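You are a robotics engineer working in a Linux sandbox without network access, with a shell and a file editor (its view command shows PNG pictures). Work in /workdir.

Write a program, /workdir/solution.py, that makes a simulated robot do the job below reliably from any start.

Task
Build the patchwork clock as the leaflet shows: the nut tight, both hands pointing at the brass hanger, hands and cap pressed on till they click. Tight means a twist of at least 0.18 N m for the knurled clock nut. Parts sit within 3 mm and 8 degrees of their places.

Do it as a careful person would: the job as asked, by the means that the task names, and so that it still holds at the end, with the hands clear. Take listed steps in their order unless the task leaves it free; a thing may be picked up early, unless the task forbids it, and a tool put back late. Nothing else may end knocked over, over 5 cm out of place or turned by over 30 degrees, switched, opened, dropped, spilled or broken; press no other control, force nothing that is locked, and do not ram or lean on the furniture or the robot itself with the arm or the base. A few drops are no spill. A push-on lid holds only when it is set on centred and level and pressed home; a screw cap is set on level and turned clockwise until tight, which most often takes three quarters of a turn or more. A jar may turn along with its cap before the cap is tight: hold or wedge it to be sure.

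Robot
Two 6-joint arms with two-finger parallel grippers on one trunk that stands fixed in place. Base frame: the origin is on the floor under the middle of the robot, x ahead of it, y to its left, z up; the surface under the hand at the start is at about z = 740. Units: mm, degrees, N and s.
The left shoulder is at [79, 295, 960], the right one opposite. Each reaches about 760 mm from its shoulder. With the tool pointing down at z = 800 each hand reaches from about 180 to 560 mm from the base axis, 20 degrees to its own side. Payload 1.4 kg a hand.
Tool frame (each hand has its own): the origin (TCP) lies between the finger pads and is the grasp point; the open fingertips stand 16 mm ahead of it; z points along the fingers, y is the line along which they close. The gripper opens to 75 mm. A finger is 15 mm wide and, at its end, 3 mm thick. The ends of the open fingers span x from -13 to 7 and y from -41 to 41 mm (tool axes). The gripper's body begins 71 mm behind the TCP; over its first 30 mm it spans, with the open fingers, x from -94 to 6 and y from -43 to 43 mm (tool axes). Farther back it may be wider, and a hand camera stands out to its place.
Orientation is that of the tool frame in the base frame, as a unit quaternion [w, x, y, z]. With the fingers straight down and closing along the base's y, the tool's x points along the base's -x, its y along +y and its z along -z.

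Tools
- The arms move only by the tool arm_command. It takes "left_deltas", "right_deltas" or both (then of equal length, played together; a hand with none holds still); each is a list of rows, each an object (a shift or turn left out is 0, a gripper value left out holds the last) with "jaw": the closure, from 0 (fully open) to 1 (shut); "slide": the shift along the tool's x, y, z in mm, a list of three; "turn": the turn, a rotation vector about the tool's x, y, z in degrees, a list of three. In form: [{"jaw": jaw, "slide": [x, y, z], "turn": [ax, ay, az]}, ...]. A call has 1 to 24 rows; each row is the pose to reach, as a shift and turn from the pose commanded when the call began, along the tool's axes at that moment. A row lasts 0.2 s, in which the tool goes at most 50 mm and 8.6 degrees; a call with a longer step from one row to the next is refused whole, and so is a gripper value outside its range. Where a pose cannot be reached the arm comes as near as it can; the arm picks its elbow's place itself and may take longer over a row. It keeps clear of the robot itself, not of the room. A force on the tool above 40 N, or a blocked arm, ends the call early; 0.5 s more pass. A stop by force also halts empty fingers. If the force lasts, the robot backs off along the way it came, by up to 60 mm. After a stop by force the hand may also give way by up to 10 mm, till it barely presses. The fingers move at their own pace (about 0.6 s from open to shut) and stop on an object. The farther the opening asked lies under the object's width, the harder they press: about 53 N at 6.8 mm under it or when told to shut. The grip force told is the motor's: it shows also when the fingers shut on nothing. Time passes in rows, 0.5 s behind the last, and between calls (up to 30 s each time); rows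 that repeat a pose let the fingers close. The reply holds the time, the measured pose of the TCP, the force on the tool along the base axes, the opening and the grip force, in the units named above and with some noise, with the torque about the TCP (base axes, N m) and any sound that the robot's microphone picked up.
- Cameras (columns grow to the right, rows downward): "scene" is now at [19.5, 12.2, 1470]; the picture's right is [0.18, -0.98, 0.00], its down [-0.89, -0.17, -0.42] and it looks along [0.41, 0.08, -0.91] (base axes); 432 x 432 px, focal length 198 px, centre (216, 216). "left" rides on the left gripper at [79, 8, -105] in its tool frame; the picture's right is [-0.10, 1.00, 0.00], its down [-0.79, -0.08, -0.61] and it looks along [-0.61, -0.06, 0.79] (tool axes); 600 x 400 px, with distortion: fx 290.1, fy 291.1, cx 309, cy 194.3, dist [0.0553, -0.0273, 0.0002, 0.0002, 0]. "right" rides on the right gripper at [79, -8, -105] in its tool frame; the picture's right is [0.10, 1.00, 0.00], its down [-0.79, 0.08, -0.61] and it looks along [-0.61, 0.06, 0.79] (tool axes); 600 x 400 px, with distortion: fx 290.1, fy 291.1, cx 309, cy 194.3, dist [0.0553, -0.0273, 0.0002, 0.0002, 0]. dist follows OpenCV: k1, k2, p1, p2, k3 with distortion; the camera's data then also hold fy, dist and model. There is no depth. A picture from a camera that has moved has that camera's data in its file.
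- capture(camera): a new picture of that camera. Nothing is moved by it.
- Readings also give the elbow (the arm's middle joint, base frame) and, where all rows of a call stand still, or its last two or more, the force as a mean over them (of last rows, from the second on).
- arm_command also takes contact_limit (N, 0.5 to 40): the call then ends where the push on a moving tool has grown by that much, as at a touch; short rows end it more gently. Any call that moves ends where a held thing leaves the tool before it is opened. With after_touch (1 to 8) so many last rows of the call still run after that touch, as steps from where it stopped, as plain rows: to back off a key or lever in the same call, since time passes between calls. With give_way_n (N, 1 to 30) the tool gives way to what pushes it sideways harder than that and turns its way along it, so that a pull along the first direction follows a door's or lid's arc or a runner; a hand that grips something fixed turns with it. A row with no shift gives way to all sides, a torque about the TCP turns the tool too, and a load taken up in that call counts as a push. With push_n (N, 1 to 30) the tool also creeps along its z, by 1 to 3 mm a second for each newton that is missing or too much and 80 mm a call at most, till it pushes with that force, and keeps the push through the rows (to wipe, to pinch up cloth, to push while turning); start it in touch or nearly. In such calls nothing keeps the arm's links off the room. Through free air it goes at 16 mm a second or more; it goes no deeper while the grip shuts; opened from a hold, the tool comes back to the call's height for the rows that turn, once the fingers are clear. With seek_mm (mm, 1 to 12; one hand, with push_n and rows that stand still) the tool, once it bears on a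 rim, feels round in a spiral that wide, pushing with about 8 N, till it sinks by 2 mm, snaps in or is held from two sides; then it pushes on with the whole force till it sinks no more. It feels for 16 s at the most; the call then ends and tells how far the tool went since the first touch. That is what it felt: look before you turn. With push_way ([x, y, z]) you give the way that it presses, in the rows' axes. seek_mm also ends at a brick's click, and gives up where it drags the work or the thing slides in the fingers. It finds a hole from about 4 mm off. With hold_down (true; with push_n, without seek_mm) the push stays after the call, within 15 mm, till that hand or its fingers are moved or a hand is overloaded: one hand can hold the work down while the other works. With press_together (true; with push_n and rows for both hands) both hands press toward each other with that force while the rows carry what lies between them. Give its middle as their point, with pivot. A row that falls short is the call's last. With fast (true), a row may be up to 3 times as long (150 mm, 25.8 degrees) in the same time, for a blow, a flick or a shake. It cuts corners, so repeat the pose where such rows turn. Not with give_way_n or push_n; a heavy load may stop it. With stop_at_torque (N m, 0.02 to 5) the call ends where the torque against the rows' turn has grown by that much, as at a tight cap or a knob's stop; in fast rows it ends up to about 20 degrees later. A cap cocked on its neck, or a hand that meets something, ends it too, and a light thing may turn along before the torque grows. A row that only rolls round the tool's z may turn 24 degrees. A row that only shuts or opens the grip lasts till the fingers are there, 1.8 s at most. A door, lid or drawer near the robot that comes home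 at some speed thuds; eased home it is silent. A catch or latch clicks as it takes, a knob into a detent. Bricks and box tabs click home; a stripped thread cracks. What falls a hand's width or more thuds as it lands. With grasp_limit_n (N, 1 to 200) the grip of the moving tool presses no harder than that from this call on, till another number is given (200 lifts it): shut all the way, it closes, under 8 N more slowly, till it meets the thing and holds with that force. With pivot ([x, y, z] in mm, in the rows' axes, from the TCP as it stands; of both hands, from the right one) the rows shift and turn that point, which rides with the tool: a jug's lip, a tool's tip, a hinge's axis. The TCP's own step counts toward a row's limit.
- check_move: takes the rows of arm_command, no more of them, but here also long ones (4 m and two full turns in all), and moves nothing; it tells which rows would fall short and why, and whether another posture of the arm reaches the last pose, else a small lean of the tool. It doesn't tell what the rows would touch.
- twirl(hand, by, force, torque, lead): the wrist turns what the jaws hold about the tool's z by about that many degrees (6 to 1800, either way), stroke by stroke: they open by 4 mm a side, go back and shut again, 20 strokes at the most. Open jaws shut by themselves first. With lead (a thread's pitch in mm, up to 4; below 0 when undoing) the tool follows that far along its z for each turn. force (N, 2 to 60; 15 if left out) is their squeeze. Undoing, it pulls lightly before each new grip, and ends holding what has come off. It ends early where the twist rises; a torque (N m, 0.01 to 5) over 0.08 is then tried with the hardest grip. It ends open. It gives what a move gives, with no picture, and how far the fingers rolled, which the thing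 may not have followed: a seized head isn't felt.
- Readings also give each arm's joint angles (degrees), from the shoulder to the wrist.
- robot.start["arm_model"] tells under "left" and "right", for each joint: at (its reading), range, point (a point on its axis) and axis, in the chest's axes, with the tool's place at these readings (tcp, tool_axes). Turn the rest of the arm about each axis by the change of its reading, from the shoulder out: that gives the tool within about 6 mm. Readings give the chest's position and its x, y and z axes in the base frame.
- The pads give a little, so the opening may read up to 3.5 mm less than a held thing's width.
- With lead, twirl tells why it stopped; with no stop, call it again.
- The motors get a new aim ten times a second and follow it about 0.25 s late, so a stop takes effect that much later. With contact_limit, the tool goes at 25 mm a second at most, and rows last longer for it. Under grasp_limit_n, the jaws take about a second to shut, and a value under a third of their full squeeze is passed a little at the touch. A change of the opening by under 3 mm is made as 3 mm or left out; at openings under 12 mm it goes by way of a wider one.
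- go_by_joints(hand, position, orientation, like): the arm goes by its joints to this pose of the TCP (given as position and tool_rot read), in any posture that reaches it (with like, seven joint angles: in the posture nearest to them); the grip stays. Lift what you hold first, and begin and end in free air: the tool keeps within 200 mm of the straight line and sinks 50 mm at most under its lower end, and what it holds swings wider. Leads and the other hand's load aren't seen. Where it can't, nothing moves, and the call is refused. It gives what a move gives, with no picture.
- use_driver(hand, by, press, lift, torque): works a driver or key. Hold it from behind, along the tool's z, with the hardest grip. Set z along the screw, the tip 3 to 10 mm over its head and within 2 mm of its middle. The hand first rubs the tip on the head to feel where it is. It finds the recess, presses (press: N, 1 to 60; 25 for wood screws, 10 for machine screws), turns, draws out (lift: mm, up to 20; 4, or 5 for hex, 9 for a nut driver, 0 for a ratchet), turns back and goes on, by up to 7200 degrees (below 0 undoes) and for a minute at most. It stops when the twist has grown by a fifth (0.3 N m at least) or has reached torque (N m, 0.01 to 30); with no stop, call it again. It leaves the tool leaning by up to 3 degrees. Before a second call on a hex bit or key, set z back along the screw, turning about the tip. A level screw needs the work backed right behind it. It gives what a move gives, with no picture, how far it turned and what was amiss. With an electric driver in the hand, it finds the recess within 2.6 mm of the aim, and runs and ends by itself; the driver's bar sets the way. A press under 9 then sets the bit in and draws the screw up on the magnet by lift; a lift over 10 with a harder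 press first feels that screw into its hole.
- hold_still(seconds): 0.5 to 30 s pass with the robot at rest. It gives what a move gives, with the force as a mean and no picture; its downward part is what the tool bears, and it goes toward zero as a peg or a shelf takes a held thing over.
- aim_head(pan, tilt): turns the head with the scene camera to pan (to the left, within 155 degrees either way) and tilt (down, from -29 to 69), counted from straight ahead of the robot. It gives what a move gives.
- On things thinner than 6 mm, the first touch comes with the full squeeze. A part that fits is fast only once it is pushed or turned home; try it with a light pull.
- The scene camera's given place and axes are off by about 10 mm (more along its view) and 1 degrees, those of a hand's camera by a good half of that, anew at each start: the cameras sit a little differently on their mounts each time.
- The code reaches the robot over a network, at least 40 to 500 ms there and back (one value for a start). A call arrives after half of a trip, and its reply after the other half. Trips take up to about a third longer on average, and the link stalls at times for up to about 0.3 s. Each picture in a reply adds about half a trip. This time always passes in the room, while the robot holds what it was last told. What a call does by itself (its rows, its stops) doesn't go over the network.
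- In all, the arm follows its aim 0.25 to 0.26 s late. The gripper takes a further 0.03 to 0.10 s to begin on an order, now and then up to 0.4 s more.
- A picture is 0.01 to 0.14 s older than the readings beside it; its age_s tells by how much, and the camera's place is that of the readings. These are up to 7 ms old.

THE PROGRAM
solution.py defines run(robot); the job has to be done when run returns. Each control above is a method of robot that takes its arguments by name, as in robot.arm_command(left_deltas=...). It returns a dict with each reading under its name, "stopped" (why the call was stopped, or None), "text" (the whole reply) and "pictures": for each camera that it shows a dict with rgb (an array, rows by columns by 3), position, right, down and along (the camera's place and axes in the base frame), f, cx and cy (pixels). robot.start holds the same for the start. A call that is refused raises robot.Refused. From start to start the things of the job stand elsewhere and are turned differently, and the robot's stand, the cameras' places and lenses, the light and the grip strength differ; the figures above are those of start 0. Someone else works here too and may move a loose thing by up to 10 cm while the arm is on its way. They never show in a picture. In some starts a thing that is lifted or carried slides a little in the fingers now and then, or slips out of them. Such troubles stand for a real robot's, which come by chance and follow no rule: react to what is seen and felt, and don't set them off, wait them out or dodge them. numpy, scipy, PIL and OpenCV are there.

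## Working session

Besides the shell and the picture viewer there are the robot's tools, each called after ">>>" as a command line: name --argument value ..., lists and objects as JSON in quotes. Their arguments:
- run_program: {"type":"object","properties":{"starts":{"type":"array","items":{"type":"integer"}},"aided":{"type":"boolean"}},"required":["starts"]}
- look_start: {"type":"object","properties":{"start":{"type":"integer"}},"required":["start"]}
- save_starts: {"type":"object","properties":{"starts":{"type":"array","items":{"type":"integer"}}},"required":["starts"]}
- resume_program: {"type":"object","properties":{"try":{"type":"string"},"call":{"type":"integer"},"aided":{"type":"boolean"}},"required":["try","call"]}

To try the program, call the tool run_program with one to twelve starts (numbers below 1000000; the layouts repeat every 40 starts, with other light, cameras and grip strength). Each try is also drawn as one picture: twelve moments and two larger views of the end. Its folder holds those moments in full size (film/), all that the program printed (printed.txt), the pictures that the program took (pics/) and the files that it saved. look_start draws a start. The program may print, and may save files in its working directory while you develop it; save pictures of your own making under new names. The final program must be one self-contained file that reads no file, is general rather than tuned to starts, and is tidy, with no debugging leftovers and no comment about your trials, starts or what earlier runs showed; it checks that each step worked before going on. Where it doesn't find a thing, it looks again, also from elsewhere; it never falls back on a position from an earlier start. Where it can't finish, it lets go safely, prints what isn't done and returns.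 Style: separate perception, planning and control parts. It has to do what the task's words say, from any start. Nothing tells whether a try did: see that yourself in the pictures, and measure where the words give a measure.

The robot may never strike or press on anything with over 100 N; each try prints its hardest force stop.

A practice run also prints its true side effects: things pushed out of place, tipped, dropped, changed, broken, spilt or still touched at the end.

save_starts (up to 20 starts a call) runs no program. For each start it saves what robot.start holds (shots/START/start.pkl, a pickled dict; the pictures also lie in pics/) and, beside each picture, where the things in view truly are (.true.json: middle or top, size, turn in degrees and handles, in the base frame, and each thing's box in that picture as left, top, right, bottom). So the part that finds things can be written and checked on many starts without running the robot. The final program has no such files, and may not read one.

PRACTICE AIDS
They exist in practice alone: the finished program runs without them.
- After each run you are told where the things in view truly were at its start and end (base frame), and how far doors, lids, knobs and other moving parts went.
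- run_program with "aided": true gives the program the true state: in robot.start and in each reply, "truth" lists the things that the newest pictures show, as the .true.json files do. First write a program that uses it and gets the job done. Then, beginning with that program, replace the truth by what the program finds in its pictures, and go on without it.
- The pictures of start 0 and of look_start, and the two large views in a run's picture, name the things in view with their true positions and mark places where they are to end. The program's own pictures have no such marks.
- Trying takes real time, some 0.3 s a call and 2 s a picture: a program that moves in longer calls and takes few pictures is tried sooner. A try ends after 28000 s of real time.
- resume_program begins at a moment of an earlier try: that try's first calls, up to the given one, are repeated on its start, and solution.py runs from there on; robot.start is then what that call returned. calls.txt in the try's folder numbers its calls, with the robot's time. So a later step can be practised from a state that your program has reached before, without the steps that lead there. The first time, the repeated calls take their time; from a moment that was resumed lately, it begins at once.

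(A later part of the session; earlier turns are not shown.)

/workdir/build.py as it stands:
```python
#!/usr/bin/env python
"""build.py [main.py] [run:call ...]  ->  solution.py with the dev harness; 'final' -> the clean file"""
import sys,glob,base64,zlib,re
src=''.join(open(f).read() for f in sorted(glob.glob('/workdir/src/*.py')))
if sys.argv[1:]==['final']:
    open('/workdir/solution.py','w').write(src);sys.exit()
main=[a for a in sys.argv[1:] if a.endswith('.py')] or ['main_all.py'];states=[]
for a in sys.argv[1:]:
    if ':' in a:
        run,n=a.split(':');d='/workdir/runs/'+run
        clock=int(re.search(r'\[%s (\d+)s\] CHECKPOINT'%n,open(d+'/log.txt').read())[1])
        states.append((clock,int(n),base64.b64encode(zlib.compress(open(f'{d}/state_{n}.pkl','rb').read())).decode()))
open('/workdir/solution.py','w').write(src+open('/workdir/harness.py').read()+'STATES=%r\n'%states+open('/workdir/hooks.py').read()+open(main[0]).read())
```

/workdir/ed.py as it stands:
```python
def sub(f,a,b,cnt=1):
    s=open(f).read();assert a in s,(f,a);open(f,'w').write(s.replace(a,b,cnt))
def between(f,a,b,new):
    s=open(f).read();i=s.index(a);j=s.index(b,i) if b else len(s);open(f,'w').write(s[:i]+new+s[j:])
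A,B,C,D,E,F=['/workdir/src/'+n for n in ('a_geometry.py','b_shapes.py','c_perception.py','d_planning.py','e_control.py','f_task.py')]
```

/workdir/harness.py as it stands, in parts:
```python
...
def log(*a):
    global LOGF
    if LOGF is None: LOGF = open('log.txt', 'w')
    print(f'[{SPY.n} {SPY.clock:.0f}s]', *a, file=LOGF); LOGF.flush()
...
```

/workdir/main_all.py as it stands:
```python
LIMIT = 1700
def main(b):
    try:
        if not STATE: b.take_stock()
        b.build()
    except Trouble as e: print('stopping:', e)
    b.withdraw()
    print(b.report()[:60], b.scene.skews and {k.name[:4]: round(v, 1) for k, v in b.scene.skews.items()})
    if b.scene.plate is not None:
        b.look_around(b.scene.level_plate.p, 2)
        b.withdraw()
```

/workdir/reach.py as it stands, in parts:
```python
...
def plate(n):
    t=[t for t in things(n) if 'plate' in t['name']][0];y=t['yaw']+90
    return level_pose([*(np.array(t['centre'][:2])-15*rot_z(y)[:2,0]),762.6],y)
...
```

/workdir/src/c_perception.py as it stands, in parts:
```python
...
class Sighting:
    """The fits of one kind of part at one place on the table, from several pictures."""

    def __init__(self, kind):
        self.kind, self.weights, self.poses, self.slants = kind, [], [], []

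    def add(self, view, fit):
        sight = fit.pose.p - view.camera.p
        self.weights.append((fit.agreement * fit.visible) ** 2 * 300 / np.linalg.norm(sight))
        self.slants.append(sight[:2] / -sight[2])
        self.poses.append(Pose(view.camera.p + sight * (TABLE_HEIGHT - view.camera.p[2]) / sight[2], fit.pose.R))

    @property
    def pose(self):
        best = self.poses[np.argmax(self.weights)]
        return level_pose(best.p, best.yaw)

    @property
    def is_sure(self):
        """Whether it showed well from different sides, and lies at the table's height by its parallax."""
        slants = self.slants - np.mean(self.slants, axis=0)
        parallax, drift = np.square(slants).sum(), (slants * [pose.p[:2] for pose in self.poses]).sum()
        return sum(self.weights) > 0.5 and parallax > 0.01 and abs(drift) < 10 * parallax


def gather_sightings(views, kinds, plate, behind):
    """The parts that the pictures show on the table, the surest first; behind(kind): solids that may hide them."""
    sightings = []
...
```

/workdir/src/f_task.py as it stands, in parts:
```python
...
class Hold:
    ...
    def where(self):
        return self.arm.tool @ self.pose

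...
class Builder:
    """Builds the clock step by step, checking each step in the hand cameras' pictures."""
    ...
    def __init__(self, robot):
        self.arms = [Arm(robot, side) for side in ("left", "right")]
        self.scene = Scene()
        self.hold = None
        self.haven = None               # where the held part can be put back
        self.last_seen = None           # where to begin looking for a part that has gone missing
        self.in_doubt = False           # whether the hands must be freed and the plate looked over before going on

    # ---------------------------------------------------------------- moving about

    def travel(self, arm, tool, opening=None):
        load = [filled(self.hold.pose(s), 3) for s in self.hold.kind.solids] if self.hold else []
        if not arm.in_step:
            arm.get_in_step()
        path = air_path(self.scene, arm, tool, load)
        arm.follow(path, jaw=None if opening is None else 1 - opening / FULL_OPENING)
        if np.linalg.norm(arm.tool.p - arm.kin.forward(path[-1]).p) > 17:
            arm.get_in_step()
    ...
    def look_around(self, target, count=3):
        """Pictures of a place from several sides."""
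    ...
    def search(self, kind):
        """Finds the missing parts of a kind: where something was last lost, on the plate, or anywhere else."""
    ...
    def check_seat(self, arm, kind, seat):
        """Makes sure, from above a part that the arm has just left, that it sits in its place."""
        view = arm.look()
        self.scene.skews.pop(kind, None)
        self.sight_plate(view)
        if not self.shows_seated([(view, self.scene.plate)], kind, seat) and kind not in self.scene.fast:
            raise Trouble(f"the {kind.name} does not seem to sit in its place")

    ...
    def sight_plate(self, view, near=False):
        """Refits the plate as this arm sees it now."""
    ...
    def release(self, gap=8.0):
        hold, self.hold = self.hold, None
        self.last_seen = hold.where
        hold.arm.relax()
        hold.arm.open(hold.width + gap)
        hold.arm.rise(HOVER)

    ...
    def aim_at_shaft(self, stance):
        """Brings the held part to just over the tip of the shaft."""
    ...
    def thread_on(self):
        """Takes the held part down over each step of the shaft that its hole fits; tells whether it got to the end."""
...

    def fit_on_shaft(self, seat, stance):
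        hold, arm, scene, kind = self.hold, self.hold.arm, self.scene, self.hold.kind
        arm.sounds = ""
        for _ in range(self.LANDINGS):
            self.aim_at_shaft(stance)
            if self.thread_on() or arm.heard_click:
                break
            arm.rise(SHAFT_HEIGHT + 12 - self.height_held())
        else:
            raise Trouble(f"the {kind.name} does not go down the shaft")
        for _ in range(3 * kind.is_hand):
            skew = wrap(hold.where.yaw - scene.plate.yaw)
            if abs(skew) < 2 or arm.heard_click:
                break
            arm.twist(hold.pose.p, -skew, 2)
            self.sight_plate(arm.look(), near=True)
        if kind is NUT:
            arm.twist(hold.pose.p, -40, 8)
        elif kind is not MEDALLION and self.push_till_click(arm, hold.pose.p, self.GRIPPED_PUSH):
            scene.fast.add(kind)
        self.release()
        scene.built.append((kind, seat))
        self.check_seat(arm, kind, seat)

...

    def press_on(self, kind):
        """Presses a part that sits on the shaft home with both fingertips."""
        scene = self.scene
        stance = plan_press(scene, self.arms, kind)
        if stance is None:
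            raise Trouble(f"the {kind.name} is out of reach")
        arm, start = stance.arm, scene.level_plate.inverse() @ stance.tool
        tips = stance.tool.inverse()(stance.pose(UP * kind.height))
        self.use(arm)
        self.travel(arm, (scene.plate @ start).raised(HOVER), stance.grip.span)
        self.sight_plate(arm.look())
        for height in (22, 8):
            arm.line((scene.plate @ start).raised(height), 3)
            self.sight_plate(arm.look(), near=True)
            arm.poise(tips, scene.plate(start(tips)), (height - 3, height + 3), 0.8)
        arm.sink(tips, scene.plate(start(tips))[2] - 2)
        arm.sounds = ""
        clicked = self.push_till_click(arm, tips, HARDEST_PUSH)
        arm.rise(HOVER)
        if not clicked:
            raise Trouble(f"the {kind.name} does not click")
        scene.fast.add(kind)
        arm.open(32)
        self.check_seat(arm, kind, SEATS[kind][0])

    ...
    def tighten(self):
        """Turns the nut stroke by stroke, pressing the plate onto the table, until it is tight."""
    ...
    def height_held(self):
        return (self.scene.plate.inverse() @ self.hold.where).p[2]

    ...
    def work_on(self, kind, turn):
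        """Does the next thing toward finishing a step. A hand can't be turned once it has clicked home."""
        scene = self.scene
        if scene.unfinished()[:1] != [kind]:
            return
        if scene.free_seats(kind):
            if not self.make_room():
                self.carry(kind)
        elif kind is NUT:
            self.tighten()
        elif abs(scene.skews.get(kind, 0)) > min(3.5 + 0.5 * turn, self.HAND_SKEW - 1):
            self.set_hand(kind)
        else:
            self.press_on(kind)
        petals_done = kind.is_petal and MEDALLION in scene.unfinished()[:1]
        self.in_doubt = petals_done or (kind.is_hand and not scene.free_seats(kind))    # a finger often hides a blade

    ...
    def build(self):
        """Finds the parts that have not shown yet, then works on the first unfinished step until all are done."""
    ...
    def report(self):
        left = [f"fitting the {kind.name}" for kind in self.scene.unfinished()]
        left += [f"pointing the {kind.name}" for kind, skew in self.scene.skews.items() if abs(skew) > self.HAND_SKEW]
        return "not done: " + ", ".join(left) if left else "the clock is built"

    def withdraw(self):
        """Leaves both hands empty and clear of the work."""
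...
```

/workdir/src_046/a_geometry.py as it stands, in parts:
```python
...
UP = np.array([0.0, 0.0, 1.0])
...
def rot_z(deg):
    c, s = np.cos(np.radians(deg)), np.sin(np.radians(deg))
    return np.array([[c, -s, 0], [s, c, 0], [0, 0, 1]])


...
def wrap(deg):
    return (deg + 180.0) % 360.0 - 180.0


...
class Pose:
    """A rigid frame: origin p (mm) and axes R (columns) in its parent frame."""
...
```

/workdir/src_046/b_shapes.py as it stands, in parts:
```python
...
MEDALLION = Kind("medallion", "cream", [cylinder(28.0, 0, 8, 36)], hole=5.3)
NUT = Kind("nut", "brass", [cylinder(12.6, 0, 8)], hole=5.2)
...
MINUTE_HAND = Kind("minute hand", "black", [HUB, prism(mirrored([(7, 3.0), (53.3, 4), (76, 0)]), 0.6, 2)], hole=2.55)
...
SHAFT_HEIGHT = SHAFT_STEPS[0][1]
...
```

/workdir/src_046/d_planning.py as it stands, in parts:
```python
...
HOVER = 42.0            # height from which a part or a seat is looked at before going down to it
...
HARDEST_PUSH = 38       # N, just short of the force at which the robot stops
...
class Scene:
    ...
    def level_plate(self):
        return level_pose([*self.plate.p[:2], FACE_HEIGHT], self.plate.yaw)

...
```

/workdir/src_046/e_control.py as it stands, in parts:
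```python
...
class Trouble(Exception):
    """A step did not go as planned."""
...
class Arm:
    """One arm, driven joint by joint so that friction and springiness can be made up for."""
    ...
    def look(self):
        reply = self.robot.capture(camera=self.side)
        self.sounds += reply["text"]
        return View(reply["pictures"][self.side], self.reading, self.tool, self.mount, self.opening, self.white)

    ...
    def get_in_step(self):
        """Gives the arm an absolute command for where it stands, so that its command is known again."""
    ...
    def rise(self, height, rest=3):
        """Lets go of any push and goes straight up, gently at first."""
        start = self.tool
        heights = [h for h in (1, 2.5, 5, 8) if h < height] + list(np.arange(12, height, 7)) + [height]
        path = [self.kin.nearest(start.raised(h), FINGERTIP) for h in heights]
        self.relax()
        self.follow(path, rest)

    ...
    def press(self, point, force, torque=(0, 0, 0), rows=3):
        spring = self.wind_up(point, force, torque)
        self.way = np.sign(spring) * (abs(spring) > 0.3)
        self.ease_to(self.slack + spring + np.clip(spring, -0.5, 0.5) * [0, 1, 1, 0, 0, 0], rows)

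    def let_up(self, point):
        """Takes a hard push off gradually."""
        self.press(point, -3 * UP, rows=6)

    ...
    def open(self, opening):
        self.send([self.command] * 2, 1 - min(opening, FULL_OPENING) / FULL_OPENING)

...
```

```bash
cd /workdir && W=200 ./lg 047_start82 "SEATED (min|hour|cap)|TWIST|PRESS|SET_HAND|TEXT|FELT|LOWERED|INJECT|REVIEW|GRIP|TROUBLE" | head -60 | cut -c1-190; echo; W=200 ./lg 046_start82 "SEATED (min|hour|cap)|TWIST|PRESS|SET_HAND|TEXT|FELT|LOWERED|INJECT|REVIEW|GRIP|TROUBLE" 897 975 | cut -c1-190
```

```text
[937 1879s] LOWERED [-1.84 0.8 49.59] rv[-0.18 1.03 -0.04] TRUE [-33.2 -4.2 20. ] 8 tilt 0
[941 1887s] FELT True [ 1.97 0.02 -5.02] TRUE [-33.2 -4.2 20. ] 8 tilt 0
[942 1889s] LOWERED [ 0.52 -1.05 45.44] rv[-0.95 0.17 -0.43] TRUE [-33.2 -4.2 20. ] 8 tilt 0
[946 1898s] TEXT arm_command None heard: snap
[946 1898s] FELT True [ 0.39 0.08 -7.58] TRUE [-33.2 -4.2 20. ] 8 tilt 0
[947 1900s] LOWERED [ 0.1 0.4 37.83] rv[-1.04 -0.3 -0.44] TRUE [-33.2 -4.2 20. ] 8 tilt 0
[949 1902s] TWIST 11 2 J6 defl -1.83 T [-0.04 -0.01 -0.35] F [ 4.55 -4.06 0.58] w 15.8 at [ 0.35 0.52 38.03]
[949 1902s] INJECTED skew
[954 1908s] SEATED minute hand True 1 -0.5
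[955 1910s] REVIEW_PLATE
[962 1926s] SEATED minute hand True 3 -2.0
[962 1926s] PRESS_ON
[972 1946s] PRESS -8.0 F [ 0.98 -0.67 7.32] at [-0.46 -0.38 43.24] lead -17 w 7.9
[973 1948s] PRESS -13.0 F [ 0.5 -0.33 13.4 ] at [-0.31 -0.17 42.73] lead -26 w 7.9
[974 1950s] PRESS -18.0 F [-0.73 0.47 18.54] at [-0.17 -0.15 42.45] lead -36 w 7.9
[975 1951s] PRESS -23.0 F [ 2.45 -1.53 24.3 ] at [ 0.73 -0.28 41.69] lead -44 w 7.9
[976 1953s] PRESS -28.0 F [ 0.65 0.06 28.06] at [ 2.22 -0.48 40.76] lead -53 w 7.9
[977 1954s] PRESS -33.0 F [ 2.54 -1.43 32.29] at [ 3.6 -1.91 37.37] lead -60 w 7.9
[978 1956s] PRESS -38.0 F [ 1.08 0.41 37.26] at [ 3.64 -1.84 36.57] lead -71 w 7.9
[979 1958s] PRESS -3.0 F [-0.77 1.01 8.41] at [ 0.51 0.63 43.37] lead -14 w 7.9
[981 1962s] TROUBLE in press_on the minute hand does not click
[982 1963s] REVIEW_PLATE
[988 1976s] SEATED minute hand True 3 -1.5
[988 1976s] PRESS_ON
[1002 2005s] PRESS -8.0 F [-0.78 0.99 8.06] at [ 0.58 -0.02 43.09] lead -17 w 7.9
[1003 2006s] PRESS -13.0 F [ 0.31 -0.72 13.4 ] at [ 0.52 -0.05 42.72] lead -27 w 7.9
[1004 2008s] PRESS -18.0 F [ 2.81 -2.67 19.77] at [ 0.41 -0.34 42.4 ] lead -36 w 7.9
[1005 2010s] PRESS -23.0 F [ 1.85 -1.03 23.65] at [ 0.89 -0.22 41.91] lead -45 w 7.9
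[1006 2011s] PRESS -28.0 F [ 1.44 -0.83 28.15] at [ 2.58 -1.46 40.53] lead -53 w 7.9
[1007 2013s] PRESS -33.0 F [ 2.71 -1.57 31.82] at [ 4.1 -1.89 37.44] lead -60 w 7.9
[1008 2014s] PRESS -38.0 F [-0.53 1.04 37.5 ] at [ 3.79 -2.38 36.63] lead -70 w 7.9
[1009 2016s] PRESS -3.0 F [-1.03 0.34 9.13] at [ 0.58 0.34 43.31] lead -15 w 7.9
[1011 2021s] TROUBLE in press_on the minute hand does not click
[1012 2022s] REVIEW_PLATE
[1019 2036s] SEATED minute hand True 3 -1.5
[1019 2036s] PRESS_ON
[1034 2068s] PRESS -8.0 F [-0.92 1.11 8. ] at [ 0.51 0.51 43.02] lead -17 w 7.3
[1035 2069s] PRESS -13.0 F [ 0.78 -0.2 13.24] at [ 0.76 0.64 42.75] lead -26 w 7.3
[1036 2071s] PRESS -18.0 F [ 1.5 -1.1 18.81] at [ 0.61 0.34 42.28] lead -35 w 7.3
[1037 2072s] PRESS -23.0 F [ 0.42 -0.18 23.57] at [ 0.74 0.35 41.87] lead -44 w 7.3
[1038 2074s] PRESS -28.0 F [-0.3 -0.26 28.09] at [ 1.57 -0.47 40.86] lead -53 w 7.3
[1039 2075s] PRESS -33.0 F [ 2.42 -1.94 32.09] at [ 3.23 -2.34 37.36] lead -59 w 7.3
[1040 2077s] PRESS -38.0 F [-0.98 0.51 38.22] at [ 3.64 -2.17 36.44] lead -70 w 7.3
[1041 2079s] PRESS -3.0 F [ 2.14 -1.78 9.54] at [ 0.37 0.17 43.36] lead -15 w 7.3
[1043 2084s] TROUBLE in press_on the minute hand does not click
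[1044 2084s] REVIEW_PLATE
[1051 2099s] SEATED minute hand True 3 -2.0
[1051 2099s] PRESS_ON
[1065 2128s] PRESS -8.0 F [ 2.15 -1.64 8.41] at [ 0.45 0.36 43.3 ] lead -17 w 8.2
[1066 2129s] PRESS -13.0 F [ 0.69 0.54 13.11] at [ 0.51 0.47 42.77] lead -26 w 8.2
[1067 2131s] PRESS -18.0 F [-0.73 0.15 18.08] at [ 0.44 0.13 42.43] lead -35 w 8.2
[1068 2132s] PRESS -23.0 F [-0.51 0.79 23.09] at [ 0.93 0.59 42.01] lead -44 w 8.2
[1069 2134s] PRESS -28.0 F [ 0.43 0.1 27.75] at [ 2.17 -0.39 40.88] lead -53 w 8.2
[1070 2135s] PRESS -33.0 F [ 2.41 -1.18 31.89] at [ 4. -1.53 37.38] lead -59 w 8.2
[1071 2137s] PRESS -38.0 F [ 1.55 -0.86 37.93] at [ 4.01 -1.81 36.58] lead -70 w 8.2
[1072 2139s] PRESS -3.0 F [ 2.82 -2.27 9.31] at [ 0.84 0.6 43.25] lead -14 w 8.2
[1074 2144s] TROUBLE in press_on the minute hand does not click
[1075 2144s] REVIEW_PLATE
[1082 2159s] SEATED minute hand True 3 -1.5
[1082 2159s] PRESS_ON

[907 1815s] LOWERED [-0.32 0.32 42.97] rv[-0.03 0.39 0.04] TRUE [-33.2 -4.2 20. ] 8 tilt 0
[909 1818s] FELT True [-0.28 0.71 -1.96] TRUE [-33.2 -4.2 20. ] 8 tilt 0
[910 1820s] LOWERED [-0.43 1.39 43.73] rv[ 0.12 0.5 -0.08] TRUE [-33.2 -4.2 20. ] 8 tilt 0
[912 1824s] FELT True [-0.24 0.7 -1.93] TRUE [-33.2 -4.2 20. ] 8 tilt 0
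[913 1826s] LOWERED [-0.53 0.75 43.93] rv[0.14 0.52 0.05] TRUE [-33.2 -4.2 20. ] 8 tilt 0
[915 1829s] FELT True [-0.28 0.68 -1.96] TRUE [-33.2 -4.2 20. ] 8 tilt 0
[916 1831s] LOWERED [-0.3 1.22 43.87] rv[ 0.2 0.47 -0.07] TRUE [-33.2 -4.2 20. ] 8 tilt 0
[918 1834s] FELT True [-0.26 0.65 -1.97] TRUE [-33.2 -4.2 20. ] 8 tilt 0
[928 1850s] LOWERED [ 0.25 1.14 47.8 ] rv[ 0.26 -0.16 -0.15] TRUE [-33.2 -4.2 20. ] 8 tilt 0
[942 1874s] FELT True [-2.87 0.81 -3.06] TRUE [-33.2 -5.2 20. ] 8 tilt 0
[943 1876s] LOWERED [-3.35 0.62 42.71] rv[-0.15 -0.39 0.1 ] TRUE [-33.2 -5.2 20. ] 8 tilt 0
[945 1878s] PRESS -8.0 F [ 0.68 -0.35 9.32] at [-2.93 -0.12 42.23] lead -18 w 16.9
[946 1880s] PRESS -13.0 F [ 1.18 -0.9 14.44] at [-2.94 -0.46 41.81] lead -27 w 16.9
[947 1881s] PRESS -18.0 F [ 0.66 -0.11 19.18] at [-2.9 -0.29 41.35] lead -35 w 16.9
[948 1883s] PRESS -23.0 F [ 0.94 -0.29 23.76] at [-1.77 -0.74 40.56] lead -43 w 16.9
[949 1884s] PRESS -28.0 F [ 0.85 0.18 28.66] at [ 0.88 -2.12 36.7 ] lead -48 w 16.9
[950 1886s] PRESS -3.0 F [-1.89 1.9 7.29] at [-2.36 0.85 42.38] lead -15 w 16.9
[955 1893s] SEATED minute hand True 1 1.4361552369760773
[955 1893s] PRESS_ON
[967 1914s] PRESS -8.0 F [-1.18 0.76 7.46] at [ 0.02 -0.37 44.12] lead -18 w 7.9
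[968 1916s] PRESS -13.0 F [-0.55 0.57 13.37] at [-0.16 -0.18 43.79] lead -27 w 7.9
[969 1917s] TEXT arm_command None heard: snap
[969 1917s] PRESS -18.0 F [-0.18 0.32 17.9 ] at [-0.58 -0.54 42.48] lead -35 w 7.9
[970 1919s] PRESS -3.0 F [-1.11 -0.06 5.5 ] at [-0.75 -0.53 43.61] lead -10 w 7.9
[974 1925s] SEATED minute hand True 1 2.0668292858168797
```

```bash
cd /workdir && python - <<'EOF'
import re,glob,collections
c=collections.Counter()
for f in glob.glob('runs/04[0-6]_*/log.txt'):
    kind=step=None
    for l in open(f):
        m=re.search(r'PLAN \((.*?),',l)
        if m: kind=m[1].split()[-1] if 'petal' in m[1] else m[1]
        m=re.search(r'\] ([A-Z_]{4,}) *$',l)
        if m and m[1] not in('RELEASE',): step=m[1]
        m=re.search(r'heard: ([^|]*)',l)
        if m: c[kind,step,m[1].strip()]+=1
for k,v in sorted(c.items(),key=str): print(k,v)
EOF
grep -n "sounds\|heard_click\|fast.add" src/*.py
```

```text
("'cap'", 'PRESS_ON', 'snap') 2
("'cap'", 'THREAD_ON', 'snap') 33
("'hour hand'", 'THREAD_ON', 'snap') 37
("'minute hand'", 'PRESS_ON', 'snap') 1
("'minute hand'", 'THREAD_ON', 'snap') 34
src/e_control.py:31:        self.sounds = ""
src/e_control.py:55:        self.sounds += reply.get("text", "")
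src/e_control.py:77:    def heard_click(self):
src/e_control.py:78:        return "snap" in self.sounds or "click" in self.sounds
src/e_control.py:89:        self.sounds += reply["text"]
src/f_task.py:541:        arm.sounds = ""
src/f_task.py:544:            if self.thread_on() or arm.heard_click:
src/f_task.py:551:            if abs(skew) < 2 or arm.heard_click:
src/f_task.py:558:            scene.fast.add(kind)
src/f_task.py:568:                if not arm.heard_click:
src/f_task.py:573:        return arm.heard_click
src/f_task.py:591:        arm.sounds = ""
src/f_task.py:596:        scene.fast.add(kind)
src/f_task.py:673:        scene.fast.add(NUT)
```

```bash
cd /workdir && python - <<'EOF'
from ed import *
sub(E,'''    @property
    def heard_click(self):
        return "snap" in self.sounds or "click" in self.sounds

''','')
sub(F,'''    # ---------------------------------------------------------------- moving about
''','''    @property
    def heard_click(self):
        """Whether something has clicked since the last part went fast."""
        return any(word in arm.sounds for arm in self.arms for word in ("snap", "click"))

    def forget_sounds(self):
        for arm in self.arms:
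            arm.sounds = ""

    def note_fast(self, kind):
        self.scene.fast.add(kind)
        self.forget_sounds()

    # ---------------------------------------------------------------- moving about
''')
between(F,'    def fit_on_shaft(self','    def press_on(self','''    def bring_down(self, stance):
        """Takes the held part down the shaft as far as it goes by itself, and points a hand at the hanger."""
        hold, arm = self.hold, self.hold.arm
        for _ in range(self.LANDINGS):
            self.aim_at_shaft(stance)
            if self.thread_on() or self.heard_click:
                break
            arm.rise(SHAFT_HEIGHT + 12 - self.height_held())
        else:
            raise Trouble(f"the {hold.kind.name} does not go down the shaft")
        for _ in range(3 * hold.kind.is_hand):
            skew = wrap(hold.where.yaw - self.scene.plate.yaw)
            if abs(skew) < 2 or self.heard_click:
                break
            arm.twist(hold.pose.p, -skew, 2)
            self.sight_plate(arm.look(), near=True)

    def fit_on_shaft(self, seat, stance):
        hold, arm, kind = self.hold, self.hold.arm, self.hold.kind
        self.forget_sounds()
        try:
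            self.bring_down(stance)
        except Trouble:
            if not self.heard_click:
                raise
            arm.get_in_step()
        if kind is NUT:
            arm.twist(hold.pose.p, -40, 8)
        elif kind is not MEDALLION and self.push_till_click(arm, hold.pose.p, self.GRIPPED_PUSH):
            self.note_fast(kind)
        self.release()
        self.scene.built.append((kind, seat))
        self.check_seat(arm, kind, seat)

    def push_till_click(self, arm, point, most):
        """Presses a point of the tool down harder and harder, up to so many N; tells whether something clicked."""
        try:
            for force in range(8, most + 1, 5):
                if not self.heard_click:
                    arm.press(point, -force * UP)
            arm.let_up(point)
        except Stopped:
            arm.get_in_step()
        return self.heard_click

''')
sub(F,'''        arm.sounds = ""
        clicked = self.push_till_click(arm, tips, HARDEST_PUSH)
        arm.rise(HOVER)
        if not clicked:
            raise Trouble(f"the {kind.name} does not click")
        scene.fast.add(kind)
''','''        clicked = self.push_till_click(arm, tips, HARDEST_PUSH)
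        arm.rise(HOVER)
        if not clicked:
            raise Trouble(f"the {kind.name} does not click")
        self.note_fast(kind)
''')
sub(F,'''        scene.fast.add(NUT)
''','''        self.note_fast(NUT)
''')
sub(F,'''            self.tighten()
        elif abs(''','''            self.tighten()
        elif self.heard_click:
            self.note_fast(kind)
        elif abs(''')
EOF
python lint.py | grep -v "unused local"; grep -n "heard_click\|sounds" src/*.py hooks.py | cut -c1-140
cat > main_skew.py <<'EOF'
LIMIT = 1700
def main(b):
    aim = Builder.aim_at_shaft
    def askew(self, stance):
        if self.hold.kind is MINUTE_HAND and not getattr(self.hold, 'lied', 0):
            self.hold.lied = 1
            turn = self.scene.level_plate.R.T @ stance.pose.R
            stance.pose = Pose(stance.pose.p, rot_z(12) @ stance.pose.R); log('INJECTED skew')
        aim(self, stance)
    Builder.aim_at_shaft = askew
    push = Builder.push_till_click
    Builder.push_till_click = lambda s, arm, p, most: s.heard_click if s.hold and s.hold.kind is MINUTE_HAND else push(s, arm, p, most)
    twist = Arm.twist
    Arm.twist = lambda a, *x, **k: None if b.hold else twist(a, *x, **k)
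    wiggle = Arm.wiggle
    Arm.wiggle = lambda a, p, f: wiggle(a, p, 4.0 if b.hold.kind is MINUTE_HAND else f)
    try: b.build()
    except Trouble as e: print('stopping:', e)
    b.withdraw()
    print(b.report()[:60], b.scene.skews and {k.name[:4]: round(v, 1) for k, v in b.scene.skews.items()})
    b.look_around(b.scene.level_plate.p, 2)
    b.withdraw()
EOF
./build.py main_skew.py 046_start82:897
```

```text
unused: []
unknown attrs: []
src/e_control.py:31:        self.sounds = ""
src/e_control.py:55:        self.sounds += reply.get("text", "")
src/e_control.py:85:        self.sounds += reply["text"]
src/f_task.py:78:    def heard_click(self):
src/f_task.py:80:        return any(word in arm.sounds for arm in self.arms for word in ("snap", "click"))
src/f_task.py:82:    def forget_sounds(self):
src/f_task.py:84:            arm.sounds = ""
src/f_task.py:88:        self.forget_sounds()
src/f_task.py:557:            if self.thread_on() or self.heard_click:
src/f_task.py:564:            if abs(skew) < 2 or self.heard_click:
src/f_task.py:571:        self.forget_sounds()
src/f_task.py:575:            if not self.heard_click:
src/f_task.py:590:                if not self.heard_click:
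src/f_task.py:595:        return self.heard_click
src/f_task.py:794:        elif self.heard_click:
```

>>> resume_program --try "046_start82" --call 897 --aided true

```text
start 82: the program ran to its end; ended at 2142 s after 176 calls; force stops 0; side effects: none; picture: runs/048_start82/film.png
truly, at the start (base frame, mm): clock back plate middle [312.0, 87.0, 777.0], turned 87.0 degrees; red fabric petal middle [339.0, -404.0, 746.0], turned -119.0 degrees; yellow fabric petal middle [492.0, 118.0, 746.0], turned -108.0 degrees; green fabric petal middle [250.0, -95.0, 746.0], turned -158.0 degrees; blue fabric petal middle [551.0, 269.0, 746.0], turned 28.0 degrees; purple fabric petal middle [393.0, 250.0, 746.0], turned -106.0 degrees; pink fabric petal middle [551.0, -158.0, 746.0], turned 33.0 degrees; red fabric petal middle [293.0, 226.0, 746.0], turned 88.0 degrees; yellow fabric petal middle [509.0, -332.0, 746.0], turned -61.0 degrees; green fabric petal middle [401.0, 411.0, 746.0], turned -40.0 degrees; blue fabric petal middle [353.0, -122.0, 746.0], turned -100.0 degrees; purple fabric petal middle [596.0, -244.0, 746.0], turned 150.0 degrees; pink fabric petal middle [299.0, 303.0, 746.0], turned -158.0 degrees; centre medallion middle [601.0, 361.0, 744.0], turned -148.0 degrees; knurled clock nut middle [472.0, 22.0, 744.0], turned -178.0 degrees; short hour hand middle [196.0, -247.0, 743.0], turned 2.0 degrees
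truly, at the end (base frame, mm): clock back plate middle [307.0, 90.0, 777.0], turned 88.0 degrees; red fabric petal middle [268.0, 92.0, 770.0], turned 88.0 degrees; yellow fabric petal middle [367.0, 61.0, 770.0], turned -122.0 degrees; green fabric petal middle [297.0, 137.0, 770.0], turned 28.0 degrees; blue fabric petal middle [324.0, 143.0, 770.0], turned -3.0 degrees; purple fabric petal middle [351.0, 135.0, 770.0], turned -33.0 degrees; pink fabric petal middle [369.0, 114.0, 770.0], turned -63.0 degrees; red fabric petal middle [375.0, 88.0, 770.0], turned -92.0 degrees; yellow fabric petal middle [277.0, 118.0, 770.0], turned 57.0 degrees; green fabric petal middle [347.0, 42.0, 770.0], turned -152.0 degrees; blue fabric petal middle [320.0, 36.0, 770.0], turned 177.0 degrees; purple fabric petal middle [293.0, 45.0, 770.0], turned 146.0 degrees; pink fabric petal middle [274.0, 65.0, 770.0], turned 118.0 degrees; centre medallion middle [322.0, 90.0, 780.0], turned 165.0 degrees; knurled clock nut middle [322.0, 90.0, 788.0], turned 96.0 degrees; short hour hand middle [301.0, 91.0, 797.0], turned 87.0 degrees
the clock is built {'hour': -0.2, 'minu': 2.5}
calls 1073 clock 2141.8 cpu 24
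```

```bash
cd /workdir && W=200 ./lg 048_start82 "SEATED (min|hour|cap)|TWIST|PRESS_ON|SET_HAND|TEXT|FELT|LOWERED|INJECT|REVIEW|GRIP|TROUBLE" | head -60 | cut -c1-170; python tskew2.py 048
```

```text
[925 1856s] INJECTED skew
[935 1876s] LOWERED [-1. -0.39 43.39] rv[ 0. -0.06 12.04] TRUE [-33.2 -4.2 20. ] 8 tilt 0
[939 1884s] FELT True [ 0.24 0.45 -6.71] TRUE [-33.2 -5.2 20. ] 8 tilt 0
[940 1886s] LOWERED [ 0.11 1.04 38.48] rv[-0.18 -0.25 11.94] TRUE [-33.2 -5.2 20. ] 8 tilt 0
[949 1894s] SEATED minute hand True 1 12.0
[950 1896s] REVIEW_PLATE
[956 1910s] SEATED minute hand True 3 9.0
[956 1910s] SET_HAND
[962 1925s] GRIP [ 0.02 -0.13 39. ] yaw 177.7 [([307.0, 90.0, 777.0], 88.0, 0, ([322.0, 90.0, 788.0], 96.0, 0]
[963 1927s] TWIST -9.0 2 J6 defl 0.54 T [ 0.08 -0.02 0.06] F [ 3.55 -4.26 1.64] w 17.1 at [ 0.27 1.09 39.33]
[968 1933s] SEATED minute hand True 1 
[969 1935s] REVIEW_PLATE
[976 1950s] SEATED minute hand True 3 -3.0
[976 1950s] PRESS_ON
[990 1978s] TEXT arm_command None heard: snap
[995 1986s] SEATED minute hand True 1 3.0
[996 1987s] REVIEW_PLATE
[1002 2002s] SEATED minute hand True 3 2.5
[1054 2104s] LOWERED [-0.26 -0.17 45.73] rv[ -0.37 0.26 150.2 ] TRUE [ 0. -0.5 20. ] 8 tilt 0
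[1059 2111s] TEXT arm_command None heard: snap
[1065 2120s] SEATED cap True 1 
start82 trueH -1.0 m  11.5 c0.39 v0.4 w1 | m  10.0 c0.36 v1.0 w2 | m  30.0 c0.05 v0.7 w0 | m   2.0 c0.15 v1.0 w4 | m   3.0 c0.80 v1.0 w1 | m   0.5 c0.64 v1.0 w2 | m   2.5 c0.85 v1.0 w2 | m   3.0 c0.76 v1.0 w2 | m   0.0 c0.65 v1.0 w2
```

```bash
cd /workdir && cp -r src src_048 && ./build.py final && python -m py_compile solution.py && wc -l solution.py && awk 'length>124' solution.py | wc -l && grep -n -i -E "open\(|pickle|truth|debug|TODO|trial|start [0-9]|run [0-9]|sleep|import " solution.py; grep -n "print(" solution.py; sed -n 1,30p solution.py; echo ...; grep -n "#" solution.py | sed 's/^\([0-9]*\):.*#/\1 #/' | cut -c1-130
```

```text
2823 solution.py
0
1:import itertools
3:import cv2
4:import numpy as np
5:from scipy.optimize import least_squares
559:        def misfit(trial):
560:            return ((view.project(trial(points)) - edges) * normals).sum(1)
757:            trial = nominal.nudged(x[:6])
758:            errors = [((outline(view, trial)[0] - edges) * normals).sum(1) + x[6] * normals.any(1)
891:                trial = max([pose] + [pose.nudged(step) for step in steps], key=score)
892:                if trial is pose:
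894:                pose = trial
1967:    def open(self, opening):
2393:        hold.arm.open(hold.width + gap)
2589:        arm.open(32)
2615:        arm.open(opening)
2660:            arm.open(40)
2752:                    arm.open(arm.opening + 6)
2095:                print(f"{trouble}; doing without that picture")
2783:            print(f"{trouble}; trying again")
2812:                print(trouble)
2821:        print(f"stopping: {trouble}")
2823:    print(builder.report())
import itertools

import cv2
import numpy as np
from scipy.optimize import least_squares

# ======================================================================== geometry

UP = np.array([0.0, 0.0, 1.0])
TOOL_DOWN = np.diag([-1.0, 1.0, -1.0])


def rot_x(deg):
    c, s = np.cos(np.radians(deg)), np.sin(np.radians(deg))
    return np.array([[1, 0, 0], [0, c, -s], [0, s, c]])


def rot_y(deg):
    c, s = np.cos(np.radians(deg)), np.sin(np.radians(deg))
    return np.array([[c, 0, s], [0, 1, 0], [-s, 0, c]])


def rot_z(deg):
    c, s = np.cos(np.radians(deg)), np.sin(np.radians(deg))
    return np.array([[c, -s, 0], [s, c, 0], [0, 0, 1]])


def from_rotvec(deg):
    return cv2.Rodrigues(np.radians(np.asarray(deg, float)))[0]

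...
7 # ======================================================================== geometry
138 # the elbow is kept from straightening
222 # ======================================================================== the kit and the gripper
253 # only a large outline tells how far away it is
281 # in the leaflet's order
283 # The plate's frame lies in its face, at the shaft, with x toward the hanger.
292 # the radius and the top of each
299 # how low each goes by itself
301 # One finger in tool axes, y counted from its pad: the edges that the hand camera sees, and its bulk.
312 # What the robot keeps apart: points of the hand, each with its least distance to the platform and to the arm's foot.
316 # the black slab under the arms
345 # ======================================================================== perception
347 # colour: hue, hue tolerance, least saturation, least and greatest value, all relative to the bare table
406 # unlike a clock hand
608 # its pattern may have drawn the outline away
1041 # ======================================================================== planning
1043 # height from which a part or a seat is looked at before going down to it
1044 # from the camera past the fingers
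1045 # of the fingertips over the plate while they turn the nut
1046 # out to here an arm is stiff enough to press hard and to work on the shaft
1047 # farther to the side than this, and than the parts, there may be a wall or a rail
1048 # N, just short of the force at which the robot stops
1049 # joints of the left arm, out of the way above its own half
1052 # and from which it sees all of that half
1053 # what setting a part down and gripping it anew is worth, in the units of a stance's cost
1092 # the kinds that are screwed tight or have clicked home
1093 # by how many degrees each hand is seen to miss the hanger
1095 # stances that the robot's body is in the way of
1096 # stances in which something went wrong
1097 # tool poses from which a part has been drawn in
1098 # where things have been seen: there is table around them
1099 # the pose of the yellow tape along the table's front edge
1239 # away from the one neighbour that is there before it
1572 # the strokes end on a circle around this
1573 # the friction (N) that a stroke has to overcome
1664 # ======================================================================== control
1682 # degrees by which an unloaded joint trails its command
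1683 # kg: upper arm, forearm and hand
1684 # N m per radian
1685 # the least by which each is sure to break loose
1686 # mm for each N that the readings sink beyond the fingers
1687 # degrees lost between a motor and its link
1688 # the joints that make the fine moves
1699 # whether self.command is known to be the robot's
1700 # the way each joint was last driven
1701 # command less reading where a joint is slack
1702 # how much more than its friction it trails in a move
1703 # and in a short step
1974 # ======================================================================== the job
2010 # a part slides up or down far more readily than sideways
2032 # N; pressed down so hard, the plate does not turn along with the nut
2033 # N m, well over what counts as tight
2034 # N; about here a part slides in the fingers
2035 # mm; nearer to its base, a shoulder drags along what a finger comes down on
2036 # degrees by which a hand may miss the hanger
2037 # the most that are spent on one part
2038 # how often a part is brought down on its seat before it is gripped anew
2044 # where the held part can be put back
2045 # where to begin looking for a part that has gone missing
2046 # whether the hands must be freed and the plate looked over before going on
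2061 # ---------------------------------------------------------------- moving about
2082 # a stop of one arm resets the other's command too
2084 # ---------------------------------------------------------------- finding things
2288 # it may not stand out from the shadow around it
2331 # ---------------------------------------------------------------- taking up and setting down
2351 # a round part counts as turned the way it is gripped
2427 # ---------------------------------------------------------------- fitting parts
2772 # a finger often hides a blade
```

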